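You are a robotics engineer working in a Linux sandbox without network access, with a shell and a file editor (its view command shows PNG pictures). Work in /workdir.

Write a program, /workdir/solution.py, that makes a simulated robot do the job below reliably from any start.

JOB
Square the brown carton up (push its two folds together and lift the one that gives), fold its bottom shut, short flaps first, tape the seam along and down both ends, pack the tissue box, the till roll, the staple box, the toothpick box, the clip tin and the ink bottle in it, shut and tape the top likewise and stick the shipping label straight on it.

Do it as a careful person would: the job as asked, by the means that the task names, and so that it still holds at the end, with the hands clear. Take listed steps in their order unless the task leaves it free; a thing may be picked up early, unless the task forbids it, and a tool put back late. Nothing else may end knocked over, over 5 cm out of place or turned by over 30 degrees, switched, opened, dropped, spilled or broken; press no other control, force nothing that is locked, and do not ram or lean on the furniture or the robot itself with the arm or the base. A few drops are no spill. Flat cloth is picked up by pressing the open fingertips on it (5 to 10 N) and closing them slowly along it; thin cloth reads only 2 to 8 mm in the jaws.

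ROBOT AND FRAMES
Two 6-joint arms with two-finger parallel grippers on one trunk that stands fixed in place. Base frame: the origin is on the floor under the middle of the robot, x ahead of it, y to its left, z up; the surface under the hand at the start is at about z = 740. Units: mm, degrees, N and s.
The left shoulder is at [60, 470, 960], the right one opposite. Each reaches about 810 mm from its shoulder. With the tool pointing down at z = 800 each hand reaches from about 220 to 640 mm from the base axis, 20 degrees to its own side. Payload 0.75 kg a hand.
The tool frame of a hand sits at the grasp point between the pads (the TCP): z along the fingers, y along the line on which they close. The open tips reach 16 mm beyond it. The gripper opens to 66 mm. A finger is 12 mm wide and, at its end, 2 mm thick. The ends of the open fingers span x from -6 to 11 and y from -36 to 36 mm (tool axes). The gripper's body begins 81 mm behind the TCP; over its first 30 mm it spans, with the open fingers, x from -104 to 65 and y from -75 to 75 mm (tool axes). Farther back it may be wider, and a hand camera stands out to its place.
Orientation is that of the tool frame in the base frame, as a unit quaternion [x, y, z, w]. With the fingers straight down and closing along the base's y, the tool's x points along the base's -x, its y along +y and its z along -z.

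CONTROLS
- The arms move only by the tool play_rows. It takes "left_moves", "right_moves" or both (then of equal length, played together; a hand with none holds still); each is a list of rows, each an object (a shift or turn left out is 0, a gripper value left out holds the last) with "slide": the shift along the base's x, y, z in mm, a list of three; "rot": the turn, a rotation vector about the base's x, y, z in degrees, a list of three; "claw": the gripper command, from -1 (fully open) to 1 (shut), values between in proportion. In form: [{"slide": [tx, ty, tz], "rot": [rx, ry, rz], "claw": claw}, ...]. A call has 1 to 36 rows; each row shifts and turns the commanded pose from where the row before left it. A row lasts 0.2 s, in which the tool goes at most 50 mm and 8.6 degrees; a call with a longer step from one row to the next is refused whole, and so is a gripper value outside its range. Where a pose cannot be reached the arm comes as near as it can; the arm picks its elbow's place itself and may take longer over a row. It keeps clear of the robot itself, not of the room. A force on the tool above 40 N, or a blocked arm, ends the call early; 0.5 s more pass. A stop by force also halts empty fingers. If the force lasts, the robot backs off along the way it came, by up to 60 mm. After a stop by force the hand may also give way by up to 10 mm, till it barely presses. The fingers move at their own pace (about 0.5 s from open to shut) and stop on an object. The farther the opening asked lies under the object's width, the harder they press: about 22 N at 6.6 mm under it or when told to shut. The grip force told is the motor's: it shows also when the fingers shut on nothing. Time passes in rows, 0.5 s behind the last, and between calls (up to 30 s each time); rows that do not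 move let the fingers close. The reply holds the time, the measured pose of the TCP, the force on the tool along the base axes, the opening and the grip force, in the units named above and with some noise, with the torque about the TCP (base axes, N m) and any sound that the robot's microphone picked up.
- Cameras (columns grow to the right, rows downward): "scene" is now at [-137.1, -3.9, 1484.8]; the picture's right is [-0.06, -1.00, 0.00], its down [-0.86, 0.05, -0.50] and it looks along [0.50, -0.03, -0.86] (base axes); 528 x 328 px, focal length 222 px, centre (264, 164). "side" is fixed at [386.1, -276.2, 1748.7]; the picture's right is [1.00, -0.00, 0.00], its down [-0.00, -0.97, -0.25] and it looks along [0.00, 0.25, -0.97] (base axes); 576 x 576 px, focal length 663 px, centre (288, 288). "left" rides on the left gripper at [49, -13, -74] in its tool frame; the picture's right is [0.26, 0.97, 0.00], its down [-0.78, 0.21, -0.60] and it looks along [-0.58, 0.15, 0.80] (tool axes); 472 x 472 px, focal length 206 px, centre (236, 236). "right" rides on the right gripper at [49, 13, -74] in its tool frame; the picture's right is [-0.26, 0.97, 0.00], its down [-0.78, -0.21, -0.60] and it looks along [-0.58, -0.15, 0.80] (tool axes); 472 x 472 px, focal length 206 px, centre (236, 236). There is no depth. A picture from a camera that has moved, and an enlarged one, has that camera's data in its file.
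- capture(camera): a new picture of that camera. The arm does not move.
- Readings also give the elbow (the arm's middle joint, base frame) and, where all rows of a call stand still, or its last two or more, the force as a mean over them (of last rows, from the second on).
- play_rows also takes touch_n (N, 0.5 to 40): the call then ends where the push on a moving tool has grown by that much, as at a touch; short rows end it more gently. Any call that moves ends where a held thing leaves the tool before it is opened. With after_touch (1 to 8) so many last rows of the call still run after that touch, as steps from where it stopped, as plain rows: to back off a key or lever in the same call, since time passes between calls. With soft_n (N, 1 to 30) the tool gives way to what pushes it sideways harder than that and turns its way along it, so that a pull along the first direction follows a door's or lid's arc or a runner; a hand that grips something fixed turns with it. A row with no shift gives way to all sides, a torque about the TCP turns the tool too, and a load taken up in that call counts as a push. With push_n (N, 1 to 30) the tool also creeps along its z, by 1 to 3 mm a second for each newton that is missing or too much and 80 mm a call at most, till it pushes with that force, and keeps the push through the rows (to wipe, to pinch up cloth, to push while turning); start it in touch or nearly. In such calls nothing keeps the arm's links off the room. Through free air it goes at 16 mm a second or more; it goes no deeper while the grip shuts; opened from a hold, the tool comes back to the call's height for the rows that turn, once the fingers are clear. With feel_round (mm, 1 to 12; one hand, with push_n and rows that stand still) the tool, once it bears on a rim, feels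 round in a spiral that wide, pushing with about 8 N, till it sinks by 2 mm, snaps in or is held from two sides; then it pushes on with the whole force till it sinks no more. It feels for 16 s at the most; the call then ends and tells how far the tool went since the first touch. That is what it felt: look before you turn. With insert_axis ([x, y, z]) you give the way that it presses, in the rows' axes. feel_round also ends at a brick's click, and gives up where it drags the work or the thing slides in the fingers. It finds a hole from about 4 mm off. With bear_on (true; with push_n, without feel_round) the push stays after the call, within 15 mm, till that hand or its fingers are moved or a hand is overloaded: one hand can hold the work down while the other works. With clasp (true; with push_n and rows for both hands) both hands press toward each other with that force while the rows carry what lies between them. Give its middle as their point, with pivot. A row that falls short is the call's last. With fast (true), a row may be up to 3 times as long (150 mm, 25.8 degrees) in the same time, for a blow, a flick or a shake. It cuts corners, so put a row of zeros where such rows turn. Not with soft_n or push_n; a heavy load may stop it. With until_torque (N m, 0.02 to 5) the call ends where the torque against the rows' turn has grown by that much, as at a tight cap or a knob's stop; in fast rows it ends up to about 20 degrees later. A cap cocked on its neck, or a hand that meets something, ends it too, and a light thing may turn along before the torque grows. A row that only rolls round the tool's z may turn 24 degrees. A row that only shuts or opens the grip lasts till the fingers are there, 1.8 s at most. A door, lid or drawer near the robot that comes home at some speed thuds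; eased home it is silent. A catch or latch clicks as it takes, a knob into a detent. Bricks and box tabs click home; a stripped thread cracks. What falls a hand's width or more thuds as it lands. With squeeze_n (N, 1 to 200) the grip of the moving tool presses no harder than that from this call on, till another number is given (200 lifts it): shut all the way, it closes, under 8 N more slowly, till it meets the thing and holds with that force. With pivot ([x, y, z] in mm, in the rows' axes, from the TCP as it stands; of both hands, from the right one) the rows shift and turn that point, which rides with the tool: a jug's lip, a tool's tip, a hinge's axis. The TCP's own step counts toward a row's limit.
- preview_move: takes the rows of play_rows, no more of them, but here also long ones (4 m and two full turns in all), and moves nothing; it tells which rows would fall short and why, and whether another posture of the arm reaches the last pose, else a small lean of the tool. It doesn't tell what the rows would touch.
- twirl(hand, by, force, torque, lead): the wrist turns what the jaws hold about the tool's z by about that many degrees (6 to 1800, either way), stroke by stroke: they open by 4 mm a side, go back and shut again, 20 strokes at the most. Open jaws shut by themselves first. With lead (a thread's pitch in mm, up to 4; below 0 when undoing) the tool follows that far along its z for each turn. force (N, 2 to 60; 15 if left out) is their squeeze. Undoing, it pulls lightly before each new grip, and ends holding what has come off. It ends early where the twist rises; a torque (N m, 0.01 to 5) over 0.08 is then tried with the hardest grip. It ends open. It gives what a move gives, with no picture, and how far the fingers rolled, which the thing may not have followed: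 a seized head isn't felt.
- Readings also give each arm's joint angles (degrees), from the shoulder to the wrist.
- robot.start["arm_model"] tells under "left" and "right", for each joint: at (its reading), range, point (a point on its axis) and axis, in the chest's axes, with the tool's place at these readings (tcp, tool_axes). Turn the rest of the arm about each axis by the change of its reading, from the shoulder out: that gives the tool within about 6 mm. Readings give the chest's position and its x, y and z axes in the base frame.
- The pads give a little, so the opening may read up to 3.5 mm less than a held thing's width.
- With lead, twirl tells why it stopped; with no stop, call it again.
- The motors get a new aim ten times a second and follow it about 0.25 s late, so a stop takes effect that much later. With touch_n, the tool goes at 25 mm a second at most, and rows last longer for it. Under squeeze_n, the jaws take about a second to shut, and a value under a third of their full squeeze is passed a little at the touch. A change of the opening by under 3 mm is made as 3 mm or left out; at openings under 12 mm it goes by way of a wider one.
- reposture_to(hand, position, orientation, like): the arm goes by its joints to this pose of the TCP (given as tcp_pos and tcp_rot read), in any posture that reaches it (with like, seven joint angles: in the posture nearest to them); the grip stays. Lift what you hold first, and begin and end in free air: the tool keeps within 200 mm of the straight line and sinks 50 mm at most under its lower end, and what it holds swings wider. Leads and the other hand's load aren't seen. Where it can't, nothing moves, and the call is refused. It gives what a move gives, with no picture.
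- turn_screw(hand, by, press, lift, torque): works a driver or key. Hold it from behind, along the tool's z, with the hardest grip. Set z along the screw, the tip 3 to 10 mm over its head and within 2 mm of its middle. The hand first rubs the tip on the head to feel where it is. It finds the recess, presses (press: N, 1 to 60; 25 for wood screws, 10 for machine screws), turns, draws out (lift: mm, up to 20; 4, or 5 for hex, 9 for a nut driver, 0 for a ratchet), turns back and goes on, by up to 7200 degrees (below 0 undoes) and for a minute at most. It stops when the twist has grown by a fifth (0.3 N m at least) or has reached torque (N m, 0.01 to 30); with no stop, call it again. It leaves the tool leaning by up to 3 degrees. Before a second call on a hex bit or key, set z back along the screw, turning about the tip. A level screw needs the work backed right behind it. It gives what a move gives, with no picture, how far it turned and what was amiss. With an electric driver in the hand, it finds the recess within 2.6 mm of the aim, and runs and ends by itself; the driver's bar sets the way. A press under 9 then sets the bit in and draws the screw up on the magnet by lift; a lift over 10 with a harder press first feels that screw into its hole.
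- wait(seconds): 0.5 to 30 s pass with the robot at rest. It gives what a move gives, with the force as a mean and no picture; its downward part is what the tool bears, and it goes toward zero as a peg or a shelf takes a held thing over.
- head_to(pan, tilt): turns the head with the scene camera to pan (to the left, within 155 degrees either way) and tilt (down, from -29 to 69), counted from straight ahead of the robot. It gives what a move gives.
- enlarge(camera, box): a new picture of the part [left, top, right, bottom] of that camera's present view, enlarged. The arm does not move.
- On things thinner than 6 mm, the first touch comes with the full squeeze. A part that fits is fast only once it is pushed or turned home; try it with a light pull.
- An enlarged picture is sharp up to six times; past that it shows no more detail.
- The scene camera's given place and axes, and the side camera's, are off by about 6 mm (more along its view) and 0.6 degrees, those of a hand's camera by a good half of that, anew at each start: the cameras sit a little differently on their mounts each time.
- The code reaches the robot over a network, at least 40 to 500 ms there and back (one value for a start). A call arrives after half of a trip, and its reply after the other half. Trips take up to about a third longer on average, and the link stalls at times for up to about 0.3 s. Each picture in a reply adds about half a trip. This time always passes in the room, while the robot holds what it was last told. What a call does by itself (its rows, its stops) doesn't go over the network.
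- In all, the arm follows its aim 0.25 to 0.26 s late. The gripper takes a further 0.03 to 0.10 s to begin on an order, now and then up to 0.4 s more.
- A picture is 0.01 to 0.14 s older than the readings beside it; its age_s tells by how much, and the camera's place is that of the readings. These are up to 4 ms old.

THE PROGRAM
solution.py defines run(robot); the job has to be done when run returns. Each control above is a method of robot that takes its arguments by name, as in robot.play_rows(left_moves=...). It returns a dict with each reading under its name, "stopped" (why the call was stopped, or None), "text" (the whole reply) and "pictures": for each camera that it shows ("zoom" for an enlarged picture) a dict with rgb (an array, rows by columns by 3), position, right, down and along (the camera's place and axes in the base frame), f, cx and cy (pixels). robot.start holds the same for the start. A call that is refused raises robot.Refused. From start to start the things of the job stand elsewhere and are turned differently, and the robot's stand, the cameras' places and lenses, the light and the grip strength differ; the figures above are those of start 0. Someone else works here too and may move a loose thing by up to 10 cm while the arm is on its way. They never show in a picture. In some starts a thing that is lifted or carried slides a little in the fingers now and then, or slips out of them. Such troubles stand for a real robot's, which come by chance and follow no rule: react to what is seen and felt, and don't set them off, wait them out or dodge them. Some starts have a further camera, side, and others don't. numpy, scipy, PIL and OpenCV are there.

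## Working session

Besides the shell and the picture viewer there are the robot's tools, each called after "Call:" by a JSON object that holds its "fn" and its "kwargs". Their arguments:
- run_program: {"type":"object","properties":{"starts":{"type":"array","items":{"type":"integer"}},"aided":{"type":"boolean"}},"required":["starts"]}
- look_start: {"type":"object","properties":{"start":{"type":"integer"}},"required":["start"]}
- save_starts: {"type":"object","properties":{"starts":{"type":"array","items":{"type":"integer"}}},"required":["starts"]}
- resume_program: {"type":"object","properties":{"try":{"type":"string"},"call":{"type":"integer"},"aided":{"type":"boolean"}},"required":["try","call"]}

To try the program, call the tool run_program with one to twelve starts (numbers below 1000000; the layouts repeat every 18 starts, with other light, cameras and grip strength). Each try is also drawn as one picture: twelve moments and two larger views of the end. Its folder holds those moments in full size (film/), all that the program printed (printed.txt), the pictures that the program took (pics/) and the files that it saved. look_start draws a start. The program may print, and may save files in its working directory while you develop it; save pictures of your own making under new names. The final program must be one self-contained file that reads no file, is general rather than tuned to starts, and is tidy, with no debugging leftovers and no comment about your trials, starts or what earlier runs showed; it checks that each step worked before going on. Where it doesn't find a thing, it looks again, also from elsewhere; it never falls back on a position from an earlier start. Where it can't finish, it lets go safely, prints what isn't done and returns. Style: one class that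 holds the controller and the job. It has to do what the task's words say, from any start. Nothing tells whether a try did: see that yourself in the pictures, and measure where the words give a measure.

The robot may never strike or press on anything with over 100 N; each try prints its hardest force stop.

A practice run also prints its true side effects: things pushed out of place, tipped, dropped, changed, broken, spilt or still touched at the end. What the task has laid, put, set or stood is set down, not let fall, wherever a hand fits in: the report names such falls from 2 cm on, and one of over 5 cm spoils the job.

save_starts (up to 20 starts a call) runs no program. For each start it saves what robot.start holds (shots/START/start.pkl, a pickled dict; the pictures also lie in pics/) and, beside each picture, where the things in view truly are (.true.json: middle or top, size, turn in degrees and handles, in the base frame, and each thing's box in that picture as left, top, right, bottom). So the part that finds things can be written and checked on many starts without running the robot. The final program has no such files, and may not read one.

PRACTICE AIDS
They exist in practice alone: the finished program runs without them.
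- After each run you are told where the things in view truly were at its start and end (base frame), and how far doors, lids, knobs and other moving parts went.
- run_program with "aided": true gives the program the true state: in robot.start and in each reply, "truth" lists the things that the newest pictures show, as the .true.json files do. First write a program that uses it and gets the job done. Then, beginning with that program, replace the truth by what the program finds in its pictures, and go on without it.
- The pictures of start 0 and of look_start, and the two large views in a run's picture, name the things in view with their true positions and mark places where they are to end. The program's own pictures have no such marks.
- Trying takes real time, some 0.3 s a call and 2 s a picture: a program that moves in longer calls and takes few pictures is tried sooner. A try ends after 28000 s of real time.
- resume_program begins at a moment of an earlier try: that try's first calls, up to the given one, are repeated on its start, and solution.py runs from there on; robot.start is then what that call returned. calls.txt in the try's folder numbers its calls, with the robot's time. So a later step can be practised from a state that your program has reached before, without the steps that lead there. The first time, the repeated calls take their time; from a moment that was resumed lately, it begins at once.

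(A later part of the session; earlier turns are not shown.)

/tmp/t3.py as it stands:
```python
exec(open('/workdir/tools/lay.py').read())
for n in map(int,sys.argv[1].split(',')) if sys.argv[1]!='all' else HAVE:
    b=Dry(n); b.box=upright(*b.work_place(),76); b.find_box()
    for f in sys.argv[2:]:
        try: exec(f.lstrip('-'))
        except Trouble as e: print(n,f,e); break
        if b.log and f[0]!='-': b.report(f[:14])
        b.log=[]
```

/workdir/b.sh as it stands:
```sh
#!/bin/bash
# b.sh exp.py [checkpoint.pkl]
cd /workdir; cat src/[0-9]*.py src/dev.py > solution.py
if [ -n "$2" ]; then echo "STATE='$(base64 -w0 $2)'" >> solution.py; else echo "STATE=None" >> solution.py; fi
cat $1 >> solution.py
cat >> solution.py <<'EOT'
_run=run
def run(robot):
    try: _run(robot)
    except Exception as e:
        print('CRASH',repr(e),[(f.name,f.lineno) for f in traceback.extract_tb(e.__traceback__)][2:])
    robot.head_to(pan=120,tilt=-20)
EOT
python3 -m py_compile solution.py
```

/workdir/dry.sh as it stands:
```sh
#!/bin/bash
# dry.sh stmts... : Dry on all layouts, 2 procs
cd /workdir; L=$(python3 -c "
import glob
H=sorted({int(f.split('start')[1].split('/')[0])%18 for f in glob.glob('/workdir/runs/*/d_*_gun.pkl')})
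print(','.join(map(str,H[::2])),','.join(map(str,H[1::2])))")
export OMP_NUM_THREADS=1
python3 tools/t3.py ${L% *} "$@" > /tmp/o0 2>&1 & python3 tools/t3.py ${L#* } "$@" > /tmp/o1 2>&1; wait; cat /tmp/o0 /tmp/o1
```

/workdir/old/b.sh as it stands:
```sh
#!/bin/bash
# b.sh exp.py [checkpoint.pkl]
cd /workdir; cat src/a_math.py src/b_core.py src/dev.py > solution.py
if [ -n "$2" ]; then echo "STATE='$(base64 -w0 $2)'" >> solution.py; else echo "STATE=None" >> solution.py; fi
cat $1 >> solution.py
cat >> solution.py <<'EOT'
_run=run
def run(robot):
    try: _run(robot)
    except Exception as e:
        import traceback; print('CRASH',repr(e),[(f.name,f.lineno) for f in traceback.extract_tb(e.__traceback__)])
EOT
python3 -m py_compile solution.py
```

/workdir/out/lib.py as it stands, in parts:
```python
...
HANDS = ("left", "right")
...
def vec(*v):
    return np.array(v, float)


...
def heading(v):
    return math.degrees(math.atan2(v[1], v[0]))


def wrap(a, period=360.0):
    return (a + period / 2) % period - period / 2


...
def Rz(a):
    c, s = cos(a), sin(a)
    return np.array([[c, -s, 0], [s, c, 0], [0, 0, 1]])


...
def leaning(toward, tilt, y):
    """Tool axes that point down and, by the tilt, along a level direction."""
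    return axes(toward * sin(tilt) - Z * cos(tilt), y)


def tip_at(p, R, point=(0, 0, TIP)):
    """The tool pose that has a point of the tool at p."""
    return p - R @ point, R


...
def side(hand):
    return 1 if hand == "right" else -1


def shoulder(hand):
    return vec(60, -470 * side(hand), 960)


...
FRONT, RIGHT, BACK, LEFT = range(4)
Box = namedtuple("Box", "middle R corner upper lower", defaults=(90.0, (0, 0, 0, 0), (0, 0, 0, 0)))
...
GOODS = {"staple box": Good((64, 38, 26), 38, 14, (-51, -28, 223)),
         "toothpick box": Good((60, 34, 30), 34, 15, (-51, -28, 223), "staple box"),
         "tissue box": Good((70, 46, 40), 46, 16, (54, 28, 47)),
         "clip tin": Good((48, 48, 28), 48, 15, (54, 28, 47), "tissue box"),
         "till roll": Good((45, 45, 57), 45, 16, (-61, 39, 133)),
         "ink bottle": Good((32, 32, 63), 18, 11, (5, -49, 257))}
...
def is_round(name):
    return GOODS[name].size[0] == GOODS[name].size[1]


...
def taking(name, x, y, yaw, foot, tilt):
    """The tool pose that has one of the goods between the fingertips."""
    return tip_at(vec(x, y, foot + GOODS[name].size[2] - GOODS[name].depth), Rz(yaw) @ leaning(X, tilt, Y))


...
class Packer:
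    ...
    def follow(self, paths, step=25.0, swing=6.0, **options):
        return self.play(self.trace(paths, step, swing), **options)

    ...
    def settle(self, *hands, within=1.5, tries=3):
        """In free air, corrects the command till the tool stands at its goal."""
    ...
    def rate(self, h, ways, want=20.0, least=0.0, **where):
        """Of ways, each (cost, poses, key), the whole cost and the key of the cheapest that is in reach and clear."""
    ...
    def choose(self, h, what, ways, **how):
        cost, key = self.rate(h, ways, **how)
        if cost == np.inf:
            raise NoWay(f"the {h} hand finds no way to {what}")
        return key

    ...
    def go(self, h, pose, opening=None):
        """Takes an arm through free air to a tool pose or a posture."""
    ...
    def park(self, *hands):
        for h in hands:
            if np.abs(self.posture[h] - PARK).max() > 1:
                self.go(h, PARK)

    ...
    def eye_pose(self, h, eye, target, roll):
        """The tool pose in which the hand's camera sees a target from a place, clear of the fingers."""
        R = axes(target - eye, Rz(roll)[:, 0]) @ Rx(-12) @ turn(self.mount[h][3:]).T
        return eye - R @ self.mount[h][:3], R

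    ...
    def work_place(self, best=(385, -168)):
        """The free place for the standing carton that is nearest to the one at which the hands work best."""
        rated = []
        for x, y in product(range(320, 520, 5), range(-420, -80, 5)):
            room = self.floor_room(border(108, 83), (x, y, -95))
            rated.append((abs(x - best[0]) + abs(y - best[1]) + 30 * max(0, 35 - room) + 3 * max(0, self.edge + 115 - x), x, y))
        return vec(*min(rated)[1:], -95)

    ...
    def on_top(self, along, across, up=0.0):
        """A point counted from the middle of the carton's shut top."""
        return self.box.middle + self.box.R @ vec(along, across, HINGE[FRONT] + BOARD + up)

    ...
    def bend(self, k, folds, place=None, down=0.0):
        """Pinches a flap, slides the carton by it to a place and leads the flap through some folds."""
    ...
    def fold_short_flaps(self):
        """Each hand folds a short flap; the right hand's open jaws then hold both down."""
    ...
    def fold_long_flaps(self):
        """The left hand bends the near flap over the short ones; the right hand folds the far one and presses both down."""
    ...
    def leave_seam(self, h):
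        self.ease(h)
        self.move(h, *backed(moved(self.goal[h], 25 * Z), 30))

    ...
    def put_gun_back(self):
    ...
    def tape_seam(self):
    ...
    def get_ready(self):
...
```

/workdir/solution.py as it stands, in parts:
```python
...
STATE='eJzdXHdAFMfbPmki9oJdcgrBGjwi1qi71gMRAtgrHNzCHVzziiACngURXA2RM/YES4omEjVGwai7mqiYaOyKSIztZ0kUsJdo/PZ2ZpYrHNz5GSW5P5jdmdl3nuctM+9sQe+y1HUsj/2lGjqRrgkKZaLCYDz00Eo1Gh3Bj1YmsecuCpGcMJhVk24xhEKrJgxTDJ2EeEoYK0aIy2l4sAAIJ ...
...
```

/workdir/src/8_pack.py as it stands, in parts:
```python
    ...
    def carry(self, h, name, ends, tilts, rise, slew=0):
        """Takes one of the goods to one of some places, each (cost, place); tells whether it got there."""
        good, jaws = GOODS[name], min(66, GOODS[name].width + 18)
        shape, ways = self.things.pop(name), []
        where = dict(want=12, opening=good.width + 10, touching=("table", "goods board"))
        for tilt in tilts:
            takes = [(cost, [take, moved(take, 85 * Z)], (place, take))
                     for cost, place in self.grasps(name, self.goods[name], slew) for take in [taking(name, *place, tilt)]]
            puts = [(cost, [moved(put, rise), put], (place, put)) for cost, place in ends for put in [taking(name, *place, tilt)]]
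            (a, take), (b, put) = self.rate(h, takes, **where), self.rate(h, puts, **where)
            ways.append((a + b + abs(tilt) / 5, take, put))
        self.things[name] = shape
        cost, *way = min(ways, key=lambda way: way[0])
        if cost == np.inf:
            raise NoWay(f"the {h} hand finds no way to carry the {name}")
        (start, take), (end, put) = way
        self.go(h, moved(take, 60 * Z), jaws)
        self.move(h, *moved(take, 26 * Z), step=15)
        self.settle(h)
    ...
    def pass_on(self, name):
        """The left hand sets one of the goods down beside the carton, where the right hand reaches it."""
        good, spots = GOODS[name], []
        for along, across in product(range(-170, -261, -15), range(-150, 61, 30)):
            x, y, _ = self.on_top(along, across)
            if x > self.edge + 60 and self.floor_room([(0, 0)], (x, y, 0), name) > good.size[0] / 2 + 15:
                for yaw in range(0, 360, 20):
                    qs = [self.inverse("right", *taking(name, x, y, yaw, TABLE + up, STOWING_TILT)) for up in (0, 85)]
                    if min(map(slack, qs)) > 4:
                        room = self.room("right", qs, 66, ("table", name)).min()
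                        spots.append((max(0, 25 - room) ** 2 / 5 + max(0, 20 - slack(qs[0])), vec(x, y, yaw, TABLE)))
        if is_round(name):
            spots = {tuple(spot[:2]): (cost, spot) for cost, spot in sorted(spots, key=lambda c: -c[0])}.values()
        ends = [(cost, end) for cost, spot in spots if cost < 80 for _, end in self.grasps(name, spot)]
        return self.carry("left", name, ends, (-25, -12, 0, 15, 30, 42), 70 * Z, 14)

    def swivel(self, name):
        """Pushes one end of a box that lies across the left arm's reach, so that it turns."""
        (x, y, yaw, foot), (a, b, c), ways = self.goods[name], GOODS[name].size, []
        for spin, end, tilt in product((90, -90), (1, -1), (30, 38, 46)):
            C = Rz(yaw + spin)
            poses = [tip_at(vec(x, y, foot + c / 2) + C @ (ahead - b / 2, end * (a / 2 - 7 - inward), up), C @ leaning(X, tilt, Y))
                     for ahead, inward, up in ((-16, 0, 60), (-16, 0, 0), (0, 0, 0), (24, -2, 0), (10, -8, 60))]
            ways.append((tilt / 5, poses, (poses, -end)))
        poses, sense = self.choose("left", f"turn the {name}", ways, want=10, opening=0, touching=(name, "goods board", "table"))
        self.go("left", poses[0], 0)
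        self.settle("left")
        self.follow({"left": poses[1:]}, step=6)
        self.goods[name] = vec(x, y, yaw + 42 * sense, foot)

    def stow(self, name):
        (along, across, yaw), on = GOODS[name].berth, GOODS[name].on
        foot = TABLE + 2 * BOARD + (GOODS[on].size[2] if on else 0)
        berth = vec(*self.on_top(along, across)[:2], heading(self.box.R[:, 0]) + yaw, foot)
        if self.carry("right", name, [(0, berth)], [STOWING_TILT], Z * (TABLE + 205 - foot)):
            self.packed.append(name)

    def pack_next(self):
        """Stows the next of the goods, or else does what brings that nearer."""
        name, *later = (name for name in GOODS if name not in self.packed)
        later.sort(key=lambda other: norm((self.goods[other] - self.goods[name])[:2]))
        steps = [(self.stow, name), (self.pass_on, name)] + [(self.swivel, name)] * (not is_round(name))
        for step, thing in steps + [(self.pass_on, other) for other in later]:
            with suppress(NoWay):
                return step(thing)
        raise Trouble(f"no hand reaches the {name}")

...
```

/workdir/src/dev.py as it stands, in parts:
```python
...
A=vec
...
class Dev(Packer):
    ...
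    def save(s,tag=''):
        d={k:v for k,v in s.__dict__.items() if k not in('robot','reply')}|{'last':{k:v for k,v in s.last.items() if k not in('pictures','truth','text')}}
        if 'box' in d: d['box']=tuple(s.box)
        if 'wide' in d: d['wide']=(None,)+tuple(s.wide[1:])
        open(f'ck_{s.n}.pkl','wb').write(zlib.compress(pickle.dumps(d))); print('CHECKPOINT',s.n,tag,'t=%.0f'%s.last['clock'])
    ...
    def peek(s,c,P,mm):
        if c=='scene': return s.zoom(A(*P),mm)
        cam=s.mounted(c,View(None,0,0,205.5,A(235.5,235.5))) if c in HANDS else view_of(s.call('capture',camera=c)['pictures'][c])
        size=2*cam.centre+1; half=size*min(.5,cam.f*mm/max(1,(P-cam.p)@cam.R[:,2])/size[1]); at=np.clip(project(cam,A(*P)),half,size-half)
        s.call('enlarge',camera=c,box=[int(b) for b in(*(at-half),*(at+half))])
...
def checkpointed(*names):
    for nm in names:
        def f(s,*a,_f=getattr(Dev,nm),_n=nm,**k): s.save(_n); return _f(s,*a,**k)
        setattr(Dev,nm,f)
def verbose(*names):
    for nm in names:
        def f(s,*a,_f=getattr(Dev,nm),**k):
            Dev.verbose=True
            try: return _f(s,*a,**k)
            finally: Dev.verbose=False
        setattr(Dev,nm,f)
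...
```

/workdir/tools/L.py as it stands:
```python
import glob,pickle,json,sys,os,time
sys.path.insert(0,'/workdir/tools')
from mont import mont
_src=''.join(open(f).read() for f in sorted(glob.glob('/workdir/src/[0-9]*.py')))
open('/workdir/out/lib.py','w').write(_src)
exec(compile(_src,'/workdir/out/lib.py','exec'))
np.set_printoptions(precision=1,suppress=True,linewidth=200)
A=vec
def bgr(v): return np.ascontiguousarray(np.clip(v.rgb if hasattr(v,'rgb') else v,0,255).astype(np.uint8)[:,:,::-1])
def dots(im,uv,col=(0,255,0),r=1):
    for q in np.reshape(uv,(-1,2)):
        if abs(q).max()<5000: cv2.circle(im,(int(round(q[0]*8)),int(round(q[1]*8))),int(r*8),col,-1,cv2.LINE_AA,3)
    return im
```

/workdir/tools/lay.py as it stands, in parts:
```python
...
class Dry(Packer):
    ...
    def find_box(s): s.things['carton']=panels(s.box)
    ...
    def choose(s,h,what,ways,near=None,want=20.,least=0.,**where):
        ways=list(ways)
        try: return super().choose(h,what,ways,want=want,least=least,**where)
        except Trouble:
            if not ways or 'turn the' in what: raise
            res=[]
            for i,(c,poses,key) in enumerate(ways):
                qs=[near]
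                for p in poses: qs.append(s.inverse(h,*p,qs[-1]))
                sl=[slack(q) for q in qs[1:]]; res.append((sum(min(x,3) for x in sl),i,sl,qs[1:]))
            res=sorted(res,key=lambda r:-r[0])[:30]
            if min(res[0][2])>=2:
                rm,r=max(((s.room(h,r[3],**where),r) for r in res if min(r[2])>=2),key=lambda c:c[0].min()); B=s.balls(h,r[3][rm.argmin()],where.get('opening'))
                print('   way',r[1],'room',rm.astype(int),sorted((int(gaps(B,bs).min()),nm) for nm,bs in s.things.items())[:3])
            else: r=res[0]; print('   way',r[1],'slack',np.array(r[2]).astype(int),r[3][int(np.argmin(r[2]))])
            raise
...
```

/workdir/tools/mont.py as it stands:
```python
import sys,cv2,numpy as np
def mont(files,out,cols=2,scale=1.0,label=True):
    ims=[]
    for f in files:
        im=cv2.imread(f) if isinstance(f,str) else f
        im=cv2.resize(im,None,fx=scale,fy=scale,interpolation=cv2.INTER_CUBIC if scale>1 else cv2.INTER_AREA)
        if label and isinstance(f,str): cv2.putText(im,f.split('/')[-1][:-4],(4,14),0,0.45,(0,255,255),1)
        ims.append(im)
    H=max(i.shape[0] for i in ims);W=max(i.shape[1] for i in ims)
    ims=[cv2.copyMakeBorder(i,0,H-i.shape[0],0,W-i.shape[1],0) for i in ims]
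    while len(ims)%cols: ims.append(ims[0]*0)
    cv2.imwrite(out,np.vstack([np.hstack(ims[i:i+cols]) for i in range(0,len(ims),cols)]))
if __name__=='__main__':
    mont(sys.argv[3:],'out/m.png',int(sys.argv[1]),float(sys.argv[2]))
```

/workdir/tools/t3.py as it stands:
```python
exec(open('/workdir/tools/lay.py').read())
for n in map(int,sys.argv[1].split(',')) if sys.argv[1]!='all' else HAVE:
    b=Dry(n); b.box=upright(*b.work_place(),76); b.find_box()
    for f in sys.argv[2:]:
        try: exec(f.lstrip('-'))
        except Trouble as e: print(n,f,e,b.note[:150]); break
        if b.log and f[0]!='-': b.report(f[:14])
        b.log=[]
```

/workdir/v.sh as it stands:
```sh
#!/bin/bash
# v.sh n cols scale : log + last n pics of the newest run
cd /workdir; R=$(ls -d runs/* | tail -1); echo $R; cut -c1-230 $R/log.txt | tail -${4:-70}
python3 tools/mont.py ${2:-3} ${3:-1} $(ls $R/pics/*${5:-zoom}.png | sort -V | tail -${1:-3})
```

Call:
{"fn": "resume_program", "kwargs": {"try": "086_start10", "call": 349, "aided": true}}

```text
start 10: the program ran to its end; ended at 1002 s after 187 calls; force stops 0; side effects: none; picture: runs/090_start10/film.png
truly, at the start (base frame, mm): tissue box middle [453.0, 236.0, 768.0], turned 7.0 degrees; brown carton inside top [436.0, -119.0, 823.0], turned -101.0 degrees; till roll middle [473.0, 81.0, 776.0], turned -83.0 degrees; staple box middle [357.0, 224.0, 761.0], turned 7.0 degrees; toothpick box middle [377.0, 69.0, 763.0], turned 7.0 degrees; clip tin middle [367.0, 146.0, 762.0], turned -83.0 degrees; ink bottle middle [463.0, 159.0, 779.0], turned -83.0 degrees; shipping label middle [577.0, 173.0, 823.0], turned -83.0 degrees; brown carton left bottom flap middle [399.0, -86.0, 748.0], turned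 to 0.0 degrees (shut 90.0, open 0.0); brown carton front bottom flap middle [390.0, -110.0, 742.0], turned to 0.0 degrees (shut 90.0, open 0.0); goods board middle [498.0, 163.0, 744.0], turned -83.0 degrees; brown carton left wall middle [485.0, -103.0, 748.0], turned to 2.0 degrees (shut 90.0, open 0.0); brown carton back bottom flap middle [359.0, -267.0, 751.0], turned to 0.0 degrees (shut 90.0, open 0.0); brown carton back wall middle [449.0, -285.0, 751.0], turned to 178.0 degrees (shut 90.0, open 0.0); label feeder middle [603.0, 176.0, 785.0], turned -83.0 degrees; brown carton left top flap middle [570.0, -120.0, 748.0], turned to 0.0 degrees (shut 90.0, open 0.0)
truly, at the end (base frame, mm): brown carton middle [521.0, -255.0, 792.0], turned -95.0 degrees; tissue box middle [460.0, -301.0, 767.0], turned -49.0 degrees; brown carton inside top [439.0, -247.0, 748.0], turned -95.0 degrees; till roll middle [483.0, -189.0, 776.0], turned -103.0 degrees; staple box middle [419.0, -194.0, 760.0], turned 127.0 degrees; toothpick box middle [418.0, -192.0, 788.0], turned 127.0 degrees; clip tin middle [463.0, -300.0, 801.0], turned 171.0 degrees; ink bottle middle [389.0, -243.0, 775.0], turned 41.0 degrees; shipping label middle [577.0, 174.0, 823.0], turned -83.0 degrees; brown carton right top flap middle [429.0, -352.0, 880.0], turned to 0.4 degrees (shut 90.0, open 0.0); red tape gun middle [434.0, -470.0, 777.0], turned -10.0 degrees; tape gun board middle [441.0, -483.0, 744.0], turned -99.0 degrees; brown carton right wall middle [429.0, -352.0, 792.0], turned to 91.1 degrees (shut 90.0, open 0.0); brown carton back top flap middle [359.0, -236.0, 884.0], turned to 1.1 degrees (shut 90.0, open 0.0); brown carton front top flap middle [521.0, -255.0, 884.0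], turned to 0.0 degrees (shut 90.0, open 0.0); brown carton right bottom flap middle [434.0, -312.0, 746.0], turned to 89.9 degrees (shut 90.0, open 0.0)
truly, parts that move: brown carton left bottom flap turns from 90 (shut) to 0 (open) degrees: 0 at the start, 0 to 89.9 on the way, 89.9 at the end; brown carton front bottom flap turns from 90 (shut) to 0 (open) degrees: 0 at the start, 0 to 90.2 on the way, 90.2 at the end; brown carton left wall turns from 90 (shut) to 0 (open) degrees: 2 at the start, 2 to 91.1 on the way, 91.1 at the end; brown carton back bottom flap turns from 90 (shut) to 0 (open) degrees: 0 at the start, 0 to 90.2 on the way, 90.2 at the end; brown carton back wall turns from 90 (shut) to 0 (open) degrees: 178 at the start, 88.9 to 178 on the way, 88.9 at the end; brown carton left top flap turns from 90 (shut) to 0 (open) degrees: 0 at the start, 0 to 0 on the way, 0 at the end; brown carton right top flap turns from 90 (shut) to 0 (open) degrees: 0.4 at the start, 0.4 to 0.4 on the way, 0.4 at the end; brown carton right wall turns from 90 (shut) to 0 (open) degrees: 91.1 at the start, 91.1 to 91.1 on the way, 91.1 at the end
```

```bash
cd /workdir && ./v.sh 1 1 1.5 90 right
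```

```text
runs/090_start10
[350] box [ 440 -246  793] yaw -96 off [0 0 0] [0 0 0] corner 89 [1 0 0 0] [90 90 90 90]
CHECKPOINT 351 pack_next t=646
[356] grip left 37.5 8.0
[369] box [ 440 -246  793] yaw -96 off [0 0 0] [0 0 0] corner 89 [1 0 0 0] [90 90 90 90]
[370] staple box [313. -32. -20. 740.] off [ 2.8 -0.2] 0 tilt 0
CHECKPOINT 370 pack_next t=679
[375] grip right 37.2 8.7
[385] box [ 440 -246  793] yaw -96 off [0 0 0] [0 0 0] corner 89 [1 0 0 0] [90 90 90 90]
[386] staple box [ 419. -194.  127.  747.] off [ 2.1 -1.9] -0 tilt 0
CHECKPOINT 386 pack_next t=718
[395] grip right 32.9 8.7
[406] box [ 440 -246  793] yaw -96 off [0 0 0] [0 0 0] corner 89 [1 0 0 0] [90 90 90 90]
[407] toothpick box [ 418. -192.  127.  773.] off [1.1 0.1] -0 tilt 0
CHECKPOINT 407 pack_next t=761
[416] grip left 45.0 9.5
[429] box [ 440 -246  793] yaw -96 off [0 0 0] [0 0 0] corner 89 [1 0 0 0] [90 90 90 90]
[430] tissue box [311. -17. -21. 740.] off [-0.6 -0.1] -1 tilt 0
CHECKPOINT 430 pack_next t=797
[439] grip right 45.0 8.3
[448] box [ 440 -246  793] yaw -96 off [0 0 0] [0 0 0] corner 89 [1 0 0 0] [90 90 90 90]
[449] tissue box [ 460. -301.  -49.  747.] off [-2.2  1.1] -0 tilt 0
CHECKPOINT 449 pack_next t=833
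[458] grip right 47.7 8.8
[471] box [ 440 -246  793] yaw -96 off [0 0 0] [0 0 0] corner 89 [1 0 0 0] [90 90 90 90]
[472] clip tin [ 463. -300.  171.  787.] off [0.8 2.1] 40 tilt 0
CHECKPOINT 472 pack_next t=874
[480] grip right 44.3 8.0
[492] box [ 440 -246  793] yaw -96 off [0 0 0] [0 0 0] corner 89 [1 0 0 0] [90 90 90 90]
[493] till roll [ 483. -189. -103.  747.] off [-1.5 -0.2] 40 tilt 0
CHECKPOINT 493 pack_next t=912
[502] grip left 15.8 8.4
[513] box [ 440 -246  793] yaw -96 off [0 0 0] [0 0 0] corner 89 [1 0 0 0] [90 90 90 90]
[514] ink bottle [322.  14. -19. 740.] off [7.4 1. ] 1 tilt 0
CHECKPOINT 514 pack_next t=948
[520] grip right 18.0 9.0
[530] box [ 440 -246  793] yaw -96 off [0 0 0] [0 0 0] corner 89 [1 0 0 0] [90 90 90 90]
[531] ink bottle [ 389. -243.   41.  744.] off [-1.4  2.8] 60 tilt 0
CHECKPOINT 535  t=1000
```

View /workdir/out/m.png

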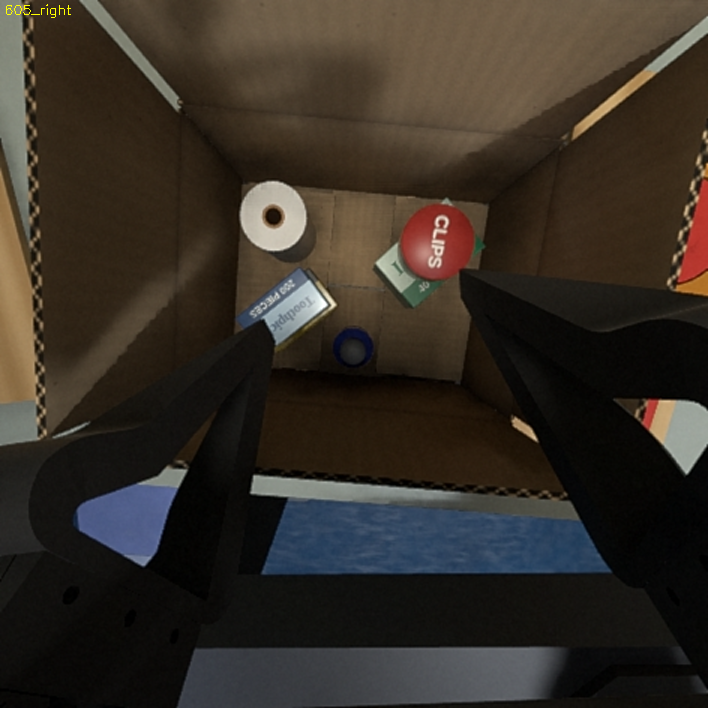

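```bash
cd /workdir && python3 tools/t3.py 11,13 "-b.packing()" '-b.find_goods();b.pass_on("clip tin")' '
n="staple box"; b.things.pop(n)
for t in(30,42,50,58):
  for c,pl in b.grasps(n,b.goods[n],14):
    qs=[b.inverse("left",*moved(taking(n,*pl,t),z*Z)) for z in(0,85)]
    if qs[0] is not None and qs[1] is not None:
      B=b.balls("left",qs[0],48); print(t,pl[2],[int(slack(q)) for q in qs],b.room("left",qs,48,("table","goods board")),sorted((int(gaps(B,bs).min()),nm) for nm,bs in b.things.items())[:3])
'
```

```text
42 7.0 [1, 9] [-4.1 62.7] [(-4, 'tissue box'), (9, 'goods board'), (17, 'table')]
50 7.0 [3, 12] [-18.6  58.4] [(-18, 'tissue box'), (5, 'ink bottle'), (8, 'goods board')]
58 21.0 [-11, 0] [-24.1  51.5] [(-24, 'tissue box'), (-11, 'ink bottle'), (6, 'goods board')]
58 7.0 [3, 13] [-23.4  48.2] [(-23, 'tissue box'), (-4, 'ink bottle'), (0, 'shipping label')]
```

```bash
cd /workdir && python3 - <<'E'
p='src/8_pack.py'; s=open(p).read()
s=s.replace('''        steps = [(self.stow, name), (self.pass_on, name)] + [(self.swivel, name)] * (not is_round(name))
''','''        across = abs(wrap(self.goods[name][2] - heading(self.goods[name][:3] - shoulder("left")), 180)) > 55
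        steps = [(self.stow, name), (self.pass_on, name)] + [(self.swivel, name)] * int(across and not is_round(name))
''')
s=s.replace("min(66, GOODS[name].width + 18)","min(66, GOODS[name].width + 26)")
s=s.replace('''where = dict(want=12, opening=good.width + 10, touching=("table", "goods board"))''','''where = dict(want=14, least=3, touching=("table", "goods board"))''')
s=s.replace('''            (a, take), (b, put) = self.rate(h, takes, **where), self.rate(h, puts, **where)
''','''            a, take = self.rate(h, takes, opening=jaws, **where)
            b, put = self.rate(h, puts if take else [], opening=good.width + 9, **where)
''')
s=s.replace("(-25, -12, 0, 15, 30, 42), 70 * Z, 14)","(-25, -12, 0, 15, 30, 40, 48), 70 * Z, 0.7 * (66 - good.width))")
open(p,'w').write(s)
E
time ./dry.sh "-b.packing()" 'b.pack()' | cut -c1-260 | sed 's/\[[^]]*\]//g'
```

```text
0 b.pack() | l sl 14@123/868  q2max 108 cl -2 table | r sl 6@458/868  q2max 108 cl 5 table arms 327@37  r:sta l:too r:too l:tis r:tis r:cli l:til r:til l:ink r:ink
2 b.pack() | l sl 20@45/737  q2max 124 cl -2 table | r sl 10@679/737  q2max 119 cl 5 table arms 330@660  l:sta r:sta r:too l:tis r:tis r:cli r:til r:ink
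4 b.pack() | l sl 14@121/989  q2max 108 cl -2 table | r sl 5@29/989  q2max 108 cl 5 table arms 355@36  r:sta l:too r:too l:tis r:tis l:cli r:cli l:til r:til l:ink r:ink
6 b.pack() | l sl 14@39/797  q2max 124 cl -2 table | r sl 9@473/797  q2max 113 cl 5 table arms 302@480  l:sta r:sta r:too l:tis r:tis r:cli r:til l:ink r:ink
8 b.pack() | l sl 19@41/1019  q2max 108 cl -2 table | r sl 13@817/1019  q2max 114 cl 5 table arms 385@549  l:sta r:sta l:too r:too l:tis r:tis l:cli r:cli l:til r:til l:ink r:ink
10 b.pack() | l sl 17@39/812  q2max 119 cl -2 table | r sl 4@487/812  q2max 110 cl 5 table arms 308@494  l:sta r:sta r:too l:tis r:tis r:cli r:til l:ink r:ink
13 b.pack() the goods do not stay in the fingers  l:cli SW:sta l:sta r:sta l:too r:too l:ink l:til SW:tis l:ink l:til l:til l:til l:til l:til l:til l:til l:til l:til l:til l:til l:til l:til l:til l:t
1 b.pack() | l sl 21@41/876  q2max 124 cl -2 table | r sl 5@197/876  q2max 113 cl 5 table arms 332@204  l:sta r:sta r:too l:tis r:tis l:cli r:cli r:til l:ink r:ink
3 b.pack() | l sl 27@556/1008  q2max 124 cl -2 table | r sl 12@950/1008  q2max 108 cl 5 table arms 360@933  l:sta r:sta l:too r:too l:tis r:tis l:cli r:cli l:til r:til l:ink r:ink
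5 b.pack() | l sl 9@25/1064  q2max 108 cl -2 table | r sl 12@1006/1064  q2max 123 cl 5 table arms 318@742  l:sta r:sta l:too r:too l:tis r:tis l:cli r:cli l:til r:til l:ink r:ink
7 b.pack() | l sl 9@126/908  q2max 108 cl -2 table | r sl 9@518/908  q2max 115 cl 5 table arms 346@37  r:sta l:too r:too l:tis r:tis r:cli l:til r:til l:ink r:ink
9 b.pack() | l sl 7@23/1033  q2max 108 cl -2 table | r sl 14@975/1033  q2max 111 cl 5 table arms 400@896  l:sta r:sta l:too r:too l:tis r:tis l:cli r:cli l:til r:til l:ink r:ink
11 b.pack() | l sl 6@217/1089  q2max 108 cl -2 table | r sl 12@490/1089  q2max 120 cl 5 table arms 350@949  l:cli l:tis l:sta r:sta l:too r:too r:tis r:cli l:til r:til l:ink r:ink
16 b.pack() | l sl 11@78/1096  q2max 119 cl -2 table | r sl 13@1038/1096  q2max 122 cl 5 table arms 350@639  l:sta r:sta l:too r:too l:tis r:tis l:cli r:cli l:til r:til l:ink r:ink
real	0m53.832s
user	1m36.981s
sys	0m0.839s
```

```bash
cd /workdir && python3 - <<'E'
p='src/8_pack.py'; s=open(p).read()
s=s.replace('''        across = abs(wrap(self.goods[name][2] - heading(self.goods[name][:3] - shoulder("left")), 180)) > 55
        steps = [(self.stow, name), (self.pass_on, name)] + [(self.swivel, name)] * int(across and not is_round(name))
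''','''        steps = [(self.stow, name), (self.pass_on, name), (self.swivel, name)]
''')
a=s.index('    def swivel'); b=s.index('    def stow')
s=s[:a]+'''    def swivel(self, name):
        """Pushes one end of a box that lies across the left arm's reach, so that it turns."""
        (x, y, yaw, foot), (a, b, c), ways = self.goods[name], GOODS[name].size, []
        off = wrap(yaw - heading(vec(x, y, 0) - shoulder("left")), 180)
        for spin, tilt in product((90, -90), (30, 38, 46)) if abs(off) > 58 and not is_round(name) else ():
            C, end = Rz(yaw + spin), np.sign(off) * (a / 2 - 7)
            poses = [tip_at(vec(x, y, foot + c / 2) + C @ (ahead - b / 2, end, up), C @ leaning(X, tilt, Y))
                     for ahead, up in ((-16, 60), (-16, 0), (24, 0), (10, 60))]
            ways.append((tilt / 5, poses, poses))
        poses = self.choose("left", f"turn the {name}", ways, want=10, opening=0, touching=(name, "goods board", "table"))
        self.go("left", poses[0], 0)
        self.settle("left")
        self.follow({"left": poses[1:]}, step=6)
        self.goods[name] = vec(x, y, yaw - 42 * np.sign(off), foot)

'''+s[b:]
open(p,'w').write(s)
E
python3 tools/t3.py 13 "-b.packing()" 'b.pack()' | cut -c1-300
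```

```text
13 b.pack() the goods do not stay in the fingers  l:cli SW:sta l:ink l:too l:til l:ink l:ink l:ink l:ink l:ink l:ink l:ink l:ink l:ink l:ink l:ink l:ink l:ink l:ink l:ink l:ink l:ink l:ink l:ink l:in
```

```bash
cd /workdir && python3 - <<'E'
p='src/8_pack.py'; s=open(p).read()
a=s.index('    def swivel'); b=s.index('    def stow')
s=s[:a]+'''    def swivel(self, name):
        """Pushes one end of a box that lies across the left arm's reach, so that it turns."""
        (x, y, yaw, foot), (a, b, c), ways = self.goods[name], GOODS[name].size, []
        across = abs(wrap(yaw - heading(vec(x, y, 0) - shoulder("left")), 180)) > 58 and not is_round(name)
        for spin, end, tilt in product((90, -90), (1, -1), (30, 38, 46)) if across else ():
            C = Rz(yaw + spin)
            poses = [tip_at(vec(x, y, foot + c / 2) + C @ (ahead - b / 2, end * (a / 2 - 7), up), C @ leaning(X, tilt, Y))
                     for ahead, up in ((-16, 60), (-16, 0), (24, 0), (10, 60))]
            ways.append((tilt / 5, poses + [taking(name, x, y, yaw + spin + 30 * end, foot, 44)], (poses, end)))
        poses, end = self.choose("left", f"turn the {name}", ways, least=3, opening=0, touching=(name, "goods board", "table"))
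        self.go("left", poses[0], 0)
        self.settle("left")
        self.follow({"left": poses[1:]}, step=6)
        self.goods[name] = vec(x, y, yaw - 45 * end, foot)

'''+s[b:]
open(p,'w').write(s)
E
python3 tools/t3.py 13 "-b.packing()" 'b.pack()' | cut -c1-300
```

```text
13 b.pack() the goods do not stay in the fingers  l:cli SW:sta l:sta r:sta l:too r:too l:ink l:til l:ink l:til l:til l:til l:til l:til l:til l:til l:til l:til l:til l:til l:til l:til l:til l:til l:ti
```

```bash
cd /workdir && sed -i "s/if not ways or 'turn the' in what: raise/if not ways: raise/" tools/lay.py && python3 tools/t3.py 13 "-b.packing()" '-b.find_goods();[b.things.pop(n) for n in GOODS if n!="tissue box"];print(b.things["shipping label"][0][1:],b.things["label feeder"][0][1:])' 'b.swivel("tissue box")' 'b.pass_on("tissue box")'; python3 tools/mont.py 1 1.5 shots/13/pics/000_side.png || ls shots/13/pics
```

```text
(array([545.,  35., 823.]), array([38., 57.,  0.])) (array([534.,  11., 785.]), array([60. , 59. , 37.5]))
   way 4 room [24  0  0 24 16] [(-13, 'tissue box'), (0, 'shipping label'), (9, 'label feeder')]
13 b.swivel("tissue box") the left hand finds no way to turn the tissue box 
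```

```bash
cd /workdir && python3 - <<'E'
p='src/8_pack.py'; s=open(p).read()
s=s.replace('''            C = Rz(yaw + spin)
            poses = [tip_at(vec(x, y, foot + c / 2) + C @ (ahead - b / 2, end * (a / 2 - 7), up), C @ leaning(X, tilt, Y))
''','''            C, R = Rz(yaw + spin), Rz(yaw + spin + 20 * end) @ leaning(X, tilt, Y)
            poses = [tip_at(vec(x, y, foot + c - 13) + C @ (ahead - b / 2, end * (a / 2 - 8), up), R)
''')
open(p,'w').write(s)
E
python3 tools/t3.py 13 "-b.packing()" 'b.pack()' | cut -c1-300
```

```text
   way 1 room [47 -3 15 58  5] [(-3, 'clip tin'), (10, 'goods board'), (12, 'staple box')]
   way 4 room [ 31 -13  -4  34  -4] [(-13, 'ink bottle'), (0, 'till roll'), (12, 'tissue box')]
   way 4 room [31  0 15 34 16] [(0, 'till roll'), (12, 'tissue box'), (15, 'shipping label')]
13 b.pack() | l sl 4@158/1193 [ 17 66 44 33 40 -54] q2max 108 cl -2 table | r sl 12@1135/1193 [ 10 7 84 14 114 -149] q2max 123 cl 5 table arms 307@784  l:cli SW:sta l:sta r:sta l:too r:too l:ink l:til SW:tis l:tis r:tis r:cli r:til r:ink
```

```bash
cd /workdir && cat >> tools/lay.py <<'E'
    def top(s,best=(385,-168)):
        for n in GOODS: s.things.pop(n,0)
        s.gun_home=s.gun; p=s.work_place((420,-400)); s.box=Box(A(*s.work_place(best)[:2],792.25),Rz(-95),90,(0,0,0,0),(90,)*4); s.find_box(); s.note=f'{p[:2]} {s.box.middle[:2]}'
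    def take_gun(s,a): s.width=22; r=super().take_gun(a); s.width=2; return r
E
time ./dry.sh "-b.top()" 'b.fold_short_flaps();b.fold_long_flaps()' 'b.take_gun(b.get_ready());b.tape_seam();b.note=b.grasp' | sed 's/q2max [0-9]*//g' | cut -c1-260
```

```text
0 b.fold_short_f | l sl 14@112/135 [ 45 56 68 94 65 -63]  cl 81 table | r sl 39@0/135 [-10 -14 107 0 87 4]  cl 113 sheet arms 15@86 [ 420. -230.] [ 385. -170.]
0 b.take_gun(b.g | l sl 5@38/385 [ 73 65 36 -53 50 74]  cl 65 trunk | r sl 18@147/385 [ 59 33 42 -21 90 62]  cl -78 table arms 12@160 (-25, 0, 0)
2 b.fold_short_f | l sl 14@112/135 [ 45 56 68 94 65 -63]  cl 19 shippin | r sl 39@0/135 [-10 -14 107 0 87 4]  cl 134 sheet arms 15@86 [ 420. -320.] [ 385. -170.]
2 b.take_gun(b.g | l sl 5@38/387 [ 73 65 36 -53 50 74]  cl 48 shippin | r sl 18@148/387 [ 59 33 42 -21 90 62]  cl -78 table arms 12@161 (-25, 0, 0)
4 b.fold_short_f | l sl 6@83/132 [ 41 64 51 88 68 127]  cl 72 goods b | r sl 37@52/132 [38 33 85 0 62 43]  cl 146 trunk arms 15@83 [ 435. -230.] [ 435. -170.]
4 b.take_gun(b.g | l sl 4@59/410 [ 69 66 37 -60 44 77]  cl 50 shippin | r sl 16@171/410 [ 58 36 40 -29 84 62]  cl -78 table arms 1@184 (-35, 0, 0)
6 b.fold_short_f | l sl 14@112/135 [ 45 56 68 94 65 -63]  cl 55 shippin | r sl 39@0/135 [-10 -14 107 0 87 4]  cl 141 trunk arms 15@86 [ 420. -265.] [ 385. -170.]
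6 b.take_gun(b.g | l sl 5@38/385 [ 73 65 36 -53 50 74]  cl 65 trunk | r sl 18@147/385 [ 59 33 42 -21 90 62]  cl -78 table arms 12@160 (-25, 0, 0)
8 b.fold_short_f | l sl 14@112/135 [ 45 56 68 94 65 -63]  cl 81 table | r sl 39@0/135 [-10 -14 107 0 87 4]  cl 141 trunk arms 15@86 [ 420. -270.] [ 385. -170.]
8 b.take_gun(b.g | l sl 5@38/385 [ 73 65 36 -53 50 74]  cl 65 trunk | r sl 18@147/385 [ 59 33 42 -21 90 62]  cl -78 table arms 12@160 (-25, 0, 0)
10 b.fold_short_f | l sl 14@112/135 [ 45 56 68 94 65 -63]  cl 80 goods b | r sl 39@0/135 [-10 -14 107 0 87 4]  cl 141 trunk arms 15@86 [ 420. -240.] [ 385. -170.]
10 b.take_gun(b.g | l sl 5@38/384 [ 73 65 36 -53 50 74]  cl 65 trunk | r sl 18@146/384 [ 59 33 42 -21 90 62]  cl -78 table arms 12@159 (-25, 0, 0)
13 b.fold_short_f | l sl 15@86/135 [ 45 55 69 94 65 -64]  cl 20 label f | r sl 39@0/135 [-10 -14 107 0 87 4]  cl 125 label f arms 15@86 [ 420. -360.] [ 380. -170.]
13 b.take_gun(b.g | l sl 6@41/394 [ 74 64 38 -54 50 -105]  cl 23 trunk | r sl 20@156/394 [ 60 32 44 -21 90 63]  cl -78 table arms 12@169 (-25, 0, 0)
1 b.fold_short_f | l sl 14@112/135 [ 45 56 68 94 65 -63]  cl 67 shippin | r sl 39@0/135 [-10 -14 107 0 87 4]  cl 141 trunk arms 15@86 [ 420. -260.] [ 385. -170.]
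1 b.take_gun(b.g | l sl 5@38/385 [ 73 65 36 -53 50 74]  cl 65 trunk | r sl 18@147/385 [ 59 33 42 -21 90 62]  cl -78 table arms 12@160 (-25, 0, 0)
3 b.fold_short_f | l sl 17@87/136 [ 43 53 73 94 67 -66]  cl 74 shippin | r sl 39@0/136 [-10 -14 107 0 87 4]  cl 121 gun arms 15@87 [ 420. -150.] [ 385. -150.]
3 b.take_gun(b.g | l sl 12@41/392 [ 73 58 50 -58 46 -99]  cl 27 trunk | r sl 20@153/392 [ 63 34 44 -31 85 68]  cl -78 table arms 12@166 (-35, 0, 0)
5 b.fold_short_f | l sl 14@112/135 [ 45 56 68 94 65 -63]  cl 28 shippin | r sl 39@0/135 [-10 -14 107 0 87 4]  cl 141 trunk arms 15@86 [ 420. -365.] [ 385. -170.]
5 b.take_gun(b.g | l sl 5@38/389 [ 73 65 36 -53 50 74]  cl 34 label f | r sl 18@149/389 [ 59 33 42 -21 90 62]  cl -78 table arms 12@162 (-25, 0, 0)
7 b.fold_short_f | l sl 11@111/135 [ 44 59 62 92 66 -59]  cl 79 goods b | r sl 39@0/135 [-10 -14 107 0 87 4]  cl 150 trunk arms 15@86 [ 420. -280.] [ 405. -170.]
7 b.take_gun(b.g | l sl 4@39/390 [ 72 66 38 -61 47 80]  cl 58 trunk | r sl 19@150/390 [ 59 33 43 -25 87 62]  cl -78 table arms 10@163 (-30, 0, 0)
9 b.fold_short_f | l sl 14@112/135 [ 45 56 68 94 65 -63]  cl 67 label f | r sl 39@0/135 [-10 -14 107 0 87 4]  cl 133 gun arms 15@86 [ 420. -250.] [ 385. -170.]
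9 b.take_gun(b.g | l sl 5@38/385 [ 73 65 36 -53 50 74]  cl 65 trunk | r sl 18@147/385 [ 59 33 42 -21 90 62]  cl -78 table arms 12@160 (-25, 0, 0)
11 b.fold_short_f | l sl 14@112/135 [ 45 56 68 94 65 -63]  cl 13 label f | r sl 39@0/135 [-10 -14 107 0 87 4]  cl 141 trunk arms 15@86 [ 420. -325.] [ 385. -170.]
11 b.take_gun(b.g | l sl 5@38/387 [ 73 65 36 -53 50 74]  cl 34 label f | r sl 18@149/387 [ 59 33 42 -21 90 62]  cl -78 table arms 12@162 (-25, 0, 0)
16 b.fold_short_f | l sl 7@86/135 [ 43 63 51 85 69 -51]  cl 2 label f | r sl 39@0/135 [-10 -14 107 0 87 4]  cl 120 label f arms 14@86 [ 420. -345.] [ 415. -175.]
16 b.take_gun(b.g | l sl 5@52/407 [ 71 65 39 -61 46 79]  cl 26 label f | r sl 18@167/407 [ 58 34 42 -25 87 61]  cl -78 table arms 1@180 (-30, 0, 0)
real	1m2.216s
user	1m52.946s
sys	0m8.517s
```

```bash
cd /workdir && cat > e.py <<'E'
def run(robot):
    b=Dev(robot,STATE)
    for n in GOODS: b.things.pop(n)
    checkpointed('fold_short_flaps','fold_long_flaps','get_ready','tape_seam','end_tape','put_gun_back'); verbose('bend','fold_short_flaps','fold_long_flaps')
    b.bend(LEFT,(0,),b.work_place())
    b.fold_short_flaps(); b.find_box(); b.fold_long_flaps(); b.find_box(); a=b.get_ready(); b.take_gun(a); b.tape_seam(); b.leave_seam('left'); b.put_gun_back(); b.park('left'); b.park('right'); b.find_box(); b.save()
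    for h in HANDS:
        g=side(h); b.go(h,b.choose(h,'see',[(0,[p],p) for r in range(0,360,20) for p in [b.eye_pose(h,b.on_top(g*230,-20,90),b.on_top(g*108,0,-30),r)]]),66); b.peek(h,b.on_top(g*108,0,-30),90); b.park(h)
E
./b.sh e.py runs/090_start10/ck_535.pkl
```

```text
(no output)
```

Call:
{"fn": "resume_program", "kwargs": {"try": "090_start10", "call": 535, "aided": true}}

```text
start 10: the program ran to its end; ended at 1110 s after 49 calls; force stops 0; side effects: tc carton back top is still touched; tc carton front top is still touched; tc gun is still touched; picture: runs/091_start10/film.png
truly, at the start (base frame, mm): tissue box middle [453.0, 236.0, 768.0], turned 7.0 degrees; brown carton inside top [436.0, -119.0, 823.0], turned -101.0 degrees; till roll middle [473.0, 81.0, 776.0], turned -83.0 degrees; staple box middle [357.0, 224.0, 761.0], turned 7.0 degrees; toothpick box middle [377.0, 69.0, 763.0], turned 7.0 degrees; clip tin middle [367.0, 146.0, 762.0], turned -83.0 degrees; ink bottle middle [463.0, 159.0, 779.0], turned -83.0 degrees; shipping label middle [577.0, 173.0, 823.0], turned -83.0 degrees; brown carton left bottom flap middle [399.0, -86.0, 748.0], turned to 0.0 degrees (shut 90.0, open 0.0); brown carton front bottom flap middle [390.0, -110.0, 742.0], turned to 0.0 degrees (shut 90.0, open 0.0); goods board middle [498.0, 163.0, 744.0], turned -83.0 degrees; brown carton left wall middle [485.0, -103.0, 748.0], turned to 2.0 degrees (shut 90.0, open 0.0); brown carton back bottom flap middle [359.0, -267.0, 751.0], turned to 0.0 degrees (shut 90.0, open 0.0); brown carton back wall middle [449.0, -285.0, 751.0], turned to 178.0 degrees (shut 90.0, open 0.0); label feeder middle [603.0, 176.0, 785.0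], turned -83.0 degrees; brown carton left top flap middle [570.0, -120.0, 748.0], turned to 0.0 degrees (shut 90.0, open 0.0)
truly, at the end (base frame, mm): brown carton middle [463.0, -184.0, 792.0], turned -96.0 degrees; tissue box middle [402.0, -230.0, 767.0], turned -50.0 degrees; brown carton inside top [382.0, -175.0, 748.0], turned -96.0 degrees; till roll middle [426.0, -118.0, 776.0], turned -103.0 degrees; staple box middle [362.0, -122.0, 760.0], turned 126.0 degrees; toothpick box middle [362.0, -120.0, 788.0], turned 126.0 degrees; clip tin middle [403.0, -226.0, 801.0], turned 171.0 degrees; ink bottle middle [332.0, -170.0, 775.0], turned 42.0 degrees; shipping label middle [577.0, 174.0, 823.0], turned -83.0 degrees; brown carton back top flap middle [341.0, -167.0, 843.0], turned to 90.2 degrees (shut 90.0, open 0.0); brown carton front top flap middle [423.0, -180.0, 843.0], turned to 90.3 degrees (shut 90.0, open 0.0); brown carton left top flap middle [388.0, -108.0, 839.0], turned to 90.0 degrees (shut 90.0, open 0.0); brown carton right top flap middle [375.0, -239.0, 839.0], turned to 90.0 degrees (shut 90.0, open 0.0); brown carton back wall middle [301.0, -163.0, 792.0], turned to 88.9 degrees (shut 90.0, open 0.0); brown carton back bottom flap middle [341.0, -167.0, 742.0], turned to 90.0 degrees (shut 90.0, open 0.0); brown carton left wall middle [393.0, -67.0, 792.0], turned to 91.1 degrees (shut 90.0, open 0.0)
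truly, parts that move: brown carton left bottom flap turns from 90 (shut) to 0 (open) degrees: 0 at the start, 0 to 89.9 on the way, 89.8 at the end; brown carton front bottom flap turns from 90 (shut) to 0 (open) degrees: 0 at the start, 0 to 90.2 on the way, 90.1 at the end; brown carton left wall turns from 90 (shut) to 0 (open) degrees: 2 at the start, 2 to 91.1 on the way, 91.1 at the end; brown carton back bottom flap turns from 90 (shut) to 0 (open) degrees: 0 at the start, 0 to 90.2 on the way, 90 at the end; brown carton back wall turns from 90 (shut) to 0 (open) degrees: 178 at the start, 88.9 to 178 on the way, 88.9 at the end; brown carton left top flap turns from 90 (shut) to 0 (open) degrees: 0 at the start, -0.2 to 96.4 on the way, 90 at the end; brown carton right top flap turns from 90 (shut) to 0 (open) degrees: 0.4 at the start, 0.4 to 104.4 on the way, 90 at the end; brown carton right wall turns from 90 (shut) to 0 (open) degrees: 91.1 at the start, 91.1 to 91.1 on the way, 91.1 at the end
```

```bash
cd /workdir && ./v.sh 3 3 1 120
```

```text
runs/091_start10
[539]  | r e=[ 1 -1  3] r=0 f=[-3  2 -7] op=36
       [ 521 -255  792] yaw=-95 tilt=90 
[540] grip right 2.5 32.9
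[541]  | r e=[4 3 3] r=0 f=[-3  1 -3] op=2
       [ 471 -182  792] yaw=-94 tilt=90 
[543]  | r e=[ 2 -1 -2] r=0 f=[-3  2  4] op=24
       [ 471 -182  792] yaw=-94 tilt=90 
[544] box [ 390 -174  793] yaw -94 off [ 5 -4  0] [0 0 1] corner 89 [1 0 0 0] [90 90 90 90]
CHECKPOINT 544 fold_short_flaps t=1016
[547]  | l e=[2 0 0] r=1 f=[ 6  4 -1] op=16 | r e=[ 1 -1  1] r=1 f=[-1  2 -8] op=66
       [ 471 -182  792] yaw=-94 tilt=90 
[548]  | l e=[ 4  5 13] r=1 f=[ 2  1 -3] op=16 | r e=[4 3 4] r=0 f=[ -5   3 -12] op=66
       [ 473 -176  792] yaw=-93 tilt=90 Lt=96 Rt=99 
[549]  | l e=[ 3 -2 -6] r=1 f=[-1  0  2] op=16
       [ 473 -176  792] yaw=-93 tilt=90 Lt=95 Rt=100 
[550] box [ 391 -170  792] yaw -93 off [ 1  4 -1] [0 0 2] corner 89 [  1 100   0  95] [90 90 90 90]
CHECKPOINT 550 fold_long_flaps t=1033
[556]  | l e=[-2  4  5] r=0 f=[5 1 3] op=30
       [ 473 -176  792] yaw=-93 tilt=90 Lt=95 Rt=100 
[557] grip left 2.5 32.9
[558]  | l e=[ 0  0 10] r=3 f=[ 5  3 -5] op=3
       [ 468 -182  793] yaw=-95 tilt=90 Bt=49 Lt=96 Rt=104 
[559]  | r e=[ 3 -2  0] r=0 f=[-2  3  3] op=66
       [ 465 -183  792] yaw=-96 tilt=90 Bt=56 Rt=87 
[560]  | r e=[ 1 -1  2] r=1 f=[ 1 -1 -1] op=66
       [ 465 -182  792] yaw=-95 tilt=90 Bt=57 Rt=87 
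[561]  | l e=[0 2 3] r=1 f=[ 2  4 -4] op=2 | r e=[ 0  5 12] r=3 f=[ -4   1 -13] op=66
       [ 463 -184  792] yaw=-96 tilt=90 Bt=58 Ft=46 
[563]  | l e=[-2  2  0] r=0 f=[0 0 0] op=16
       [ 463 -184  792] yaw=-96 tilt=90 Bt=55 Ft=46 
[564]  | r e=[ -4 -10  -3] r=2 f=[ 2  4 -7] op=65
       [ 463 -184  792] yaw=-96 tilt=90 
[565] box [ 382 -173  792] yaw -96 off [-9 -3  0] [ 0  0 -4] corner 89 [90 90 90 90] [90 90 90 90]
CHECKPOINT 565 get_ready t=1061
[578] grip right 21.7 32.6
CRASH TypeError('cannot unpack non-iterable NoneType object') [('take_gun', 1201), ('hang_gun', 1183), ('find_grasp', 1498)]
```

```bash
cd /workdir && python3 tools/mont.py 2 1.3 $(ls runs/091_start10/pics/*right.png | sort -V | tail -1) $(ls runs/091_start10/film/* | sort -V | tail -1); ls runs/091_start10/film
```

```text
00_646s.png
01_684s.png
02_725s.png
03_766s.png
04_807s.png
05_851s.png
06_851s.png
07_897s.png
08_949s.png
09_1001s.png
10_1056s.png
11_1110s.png
```

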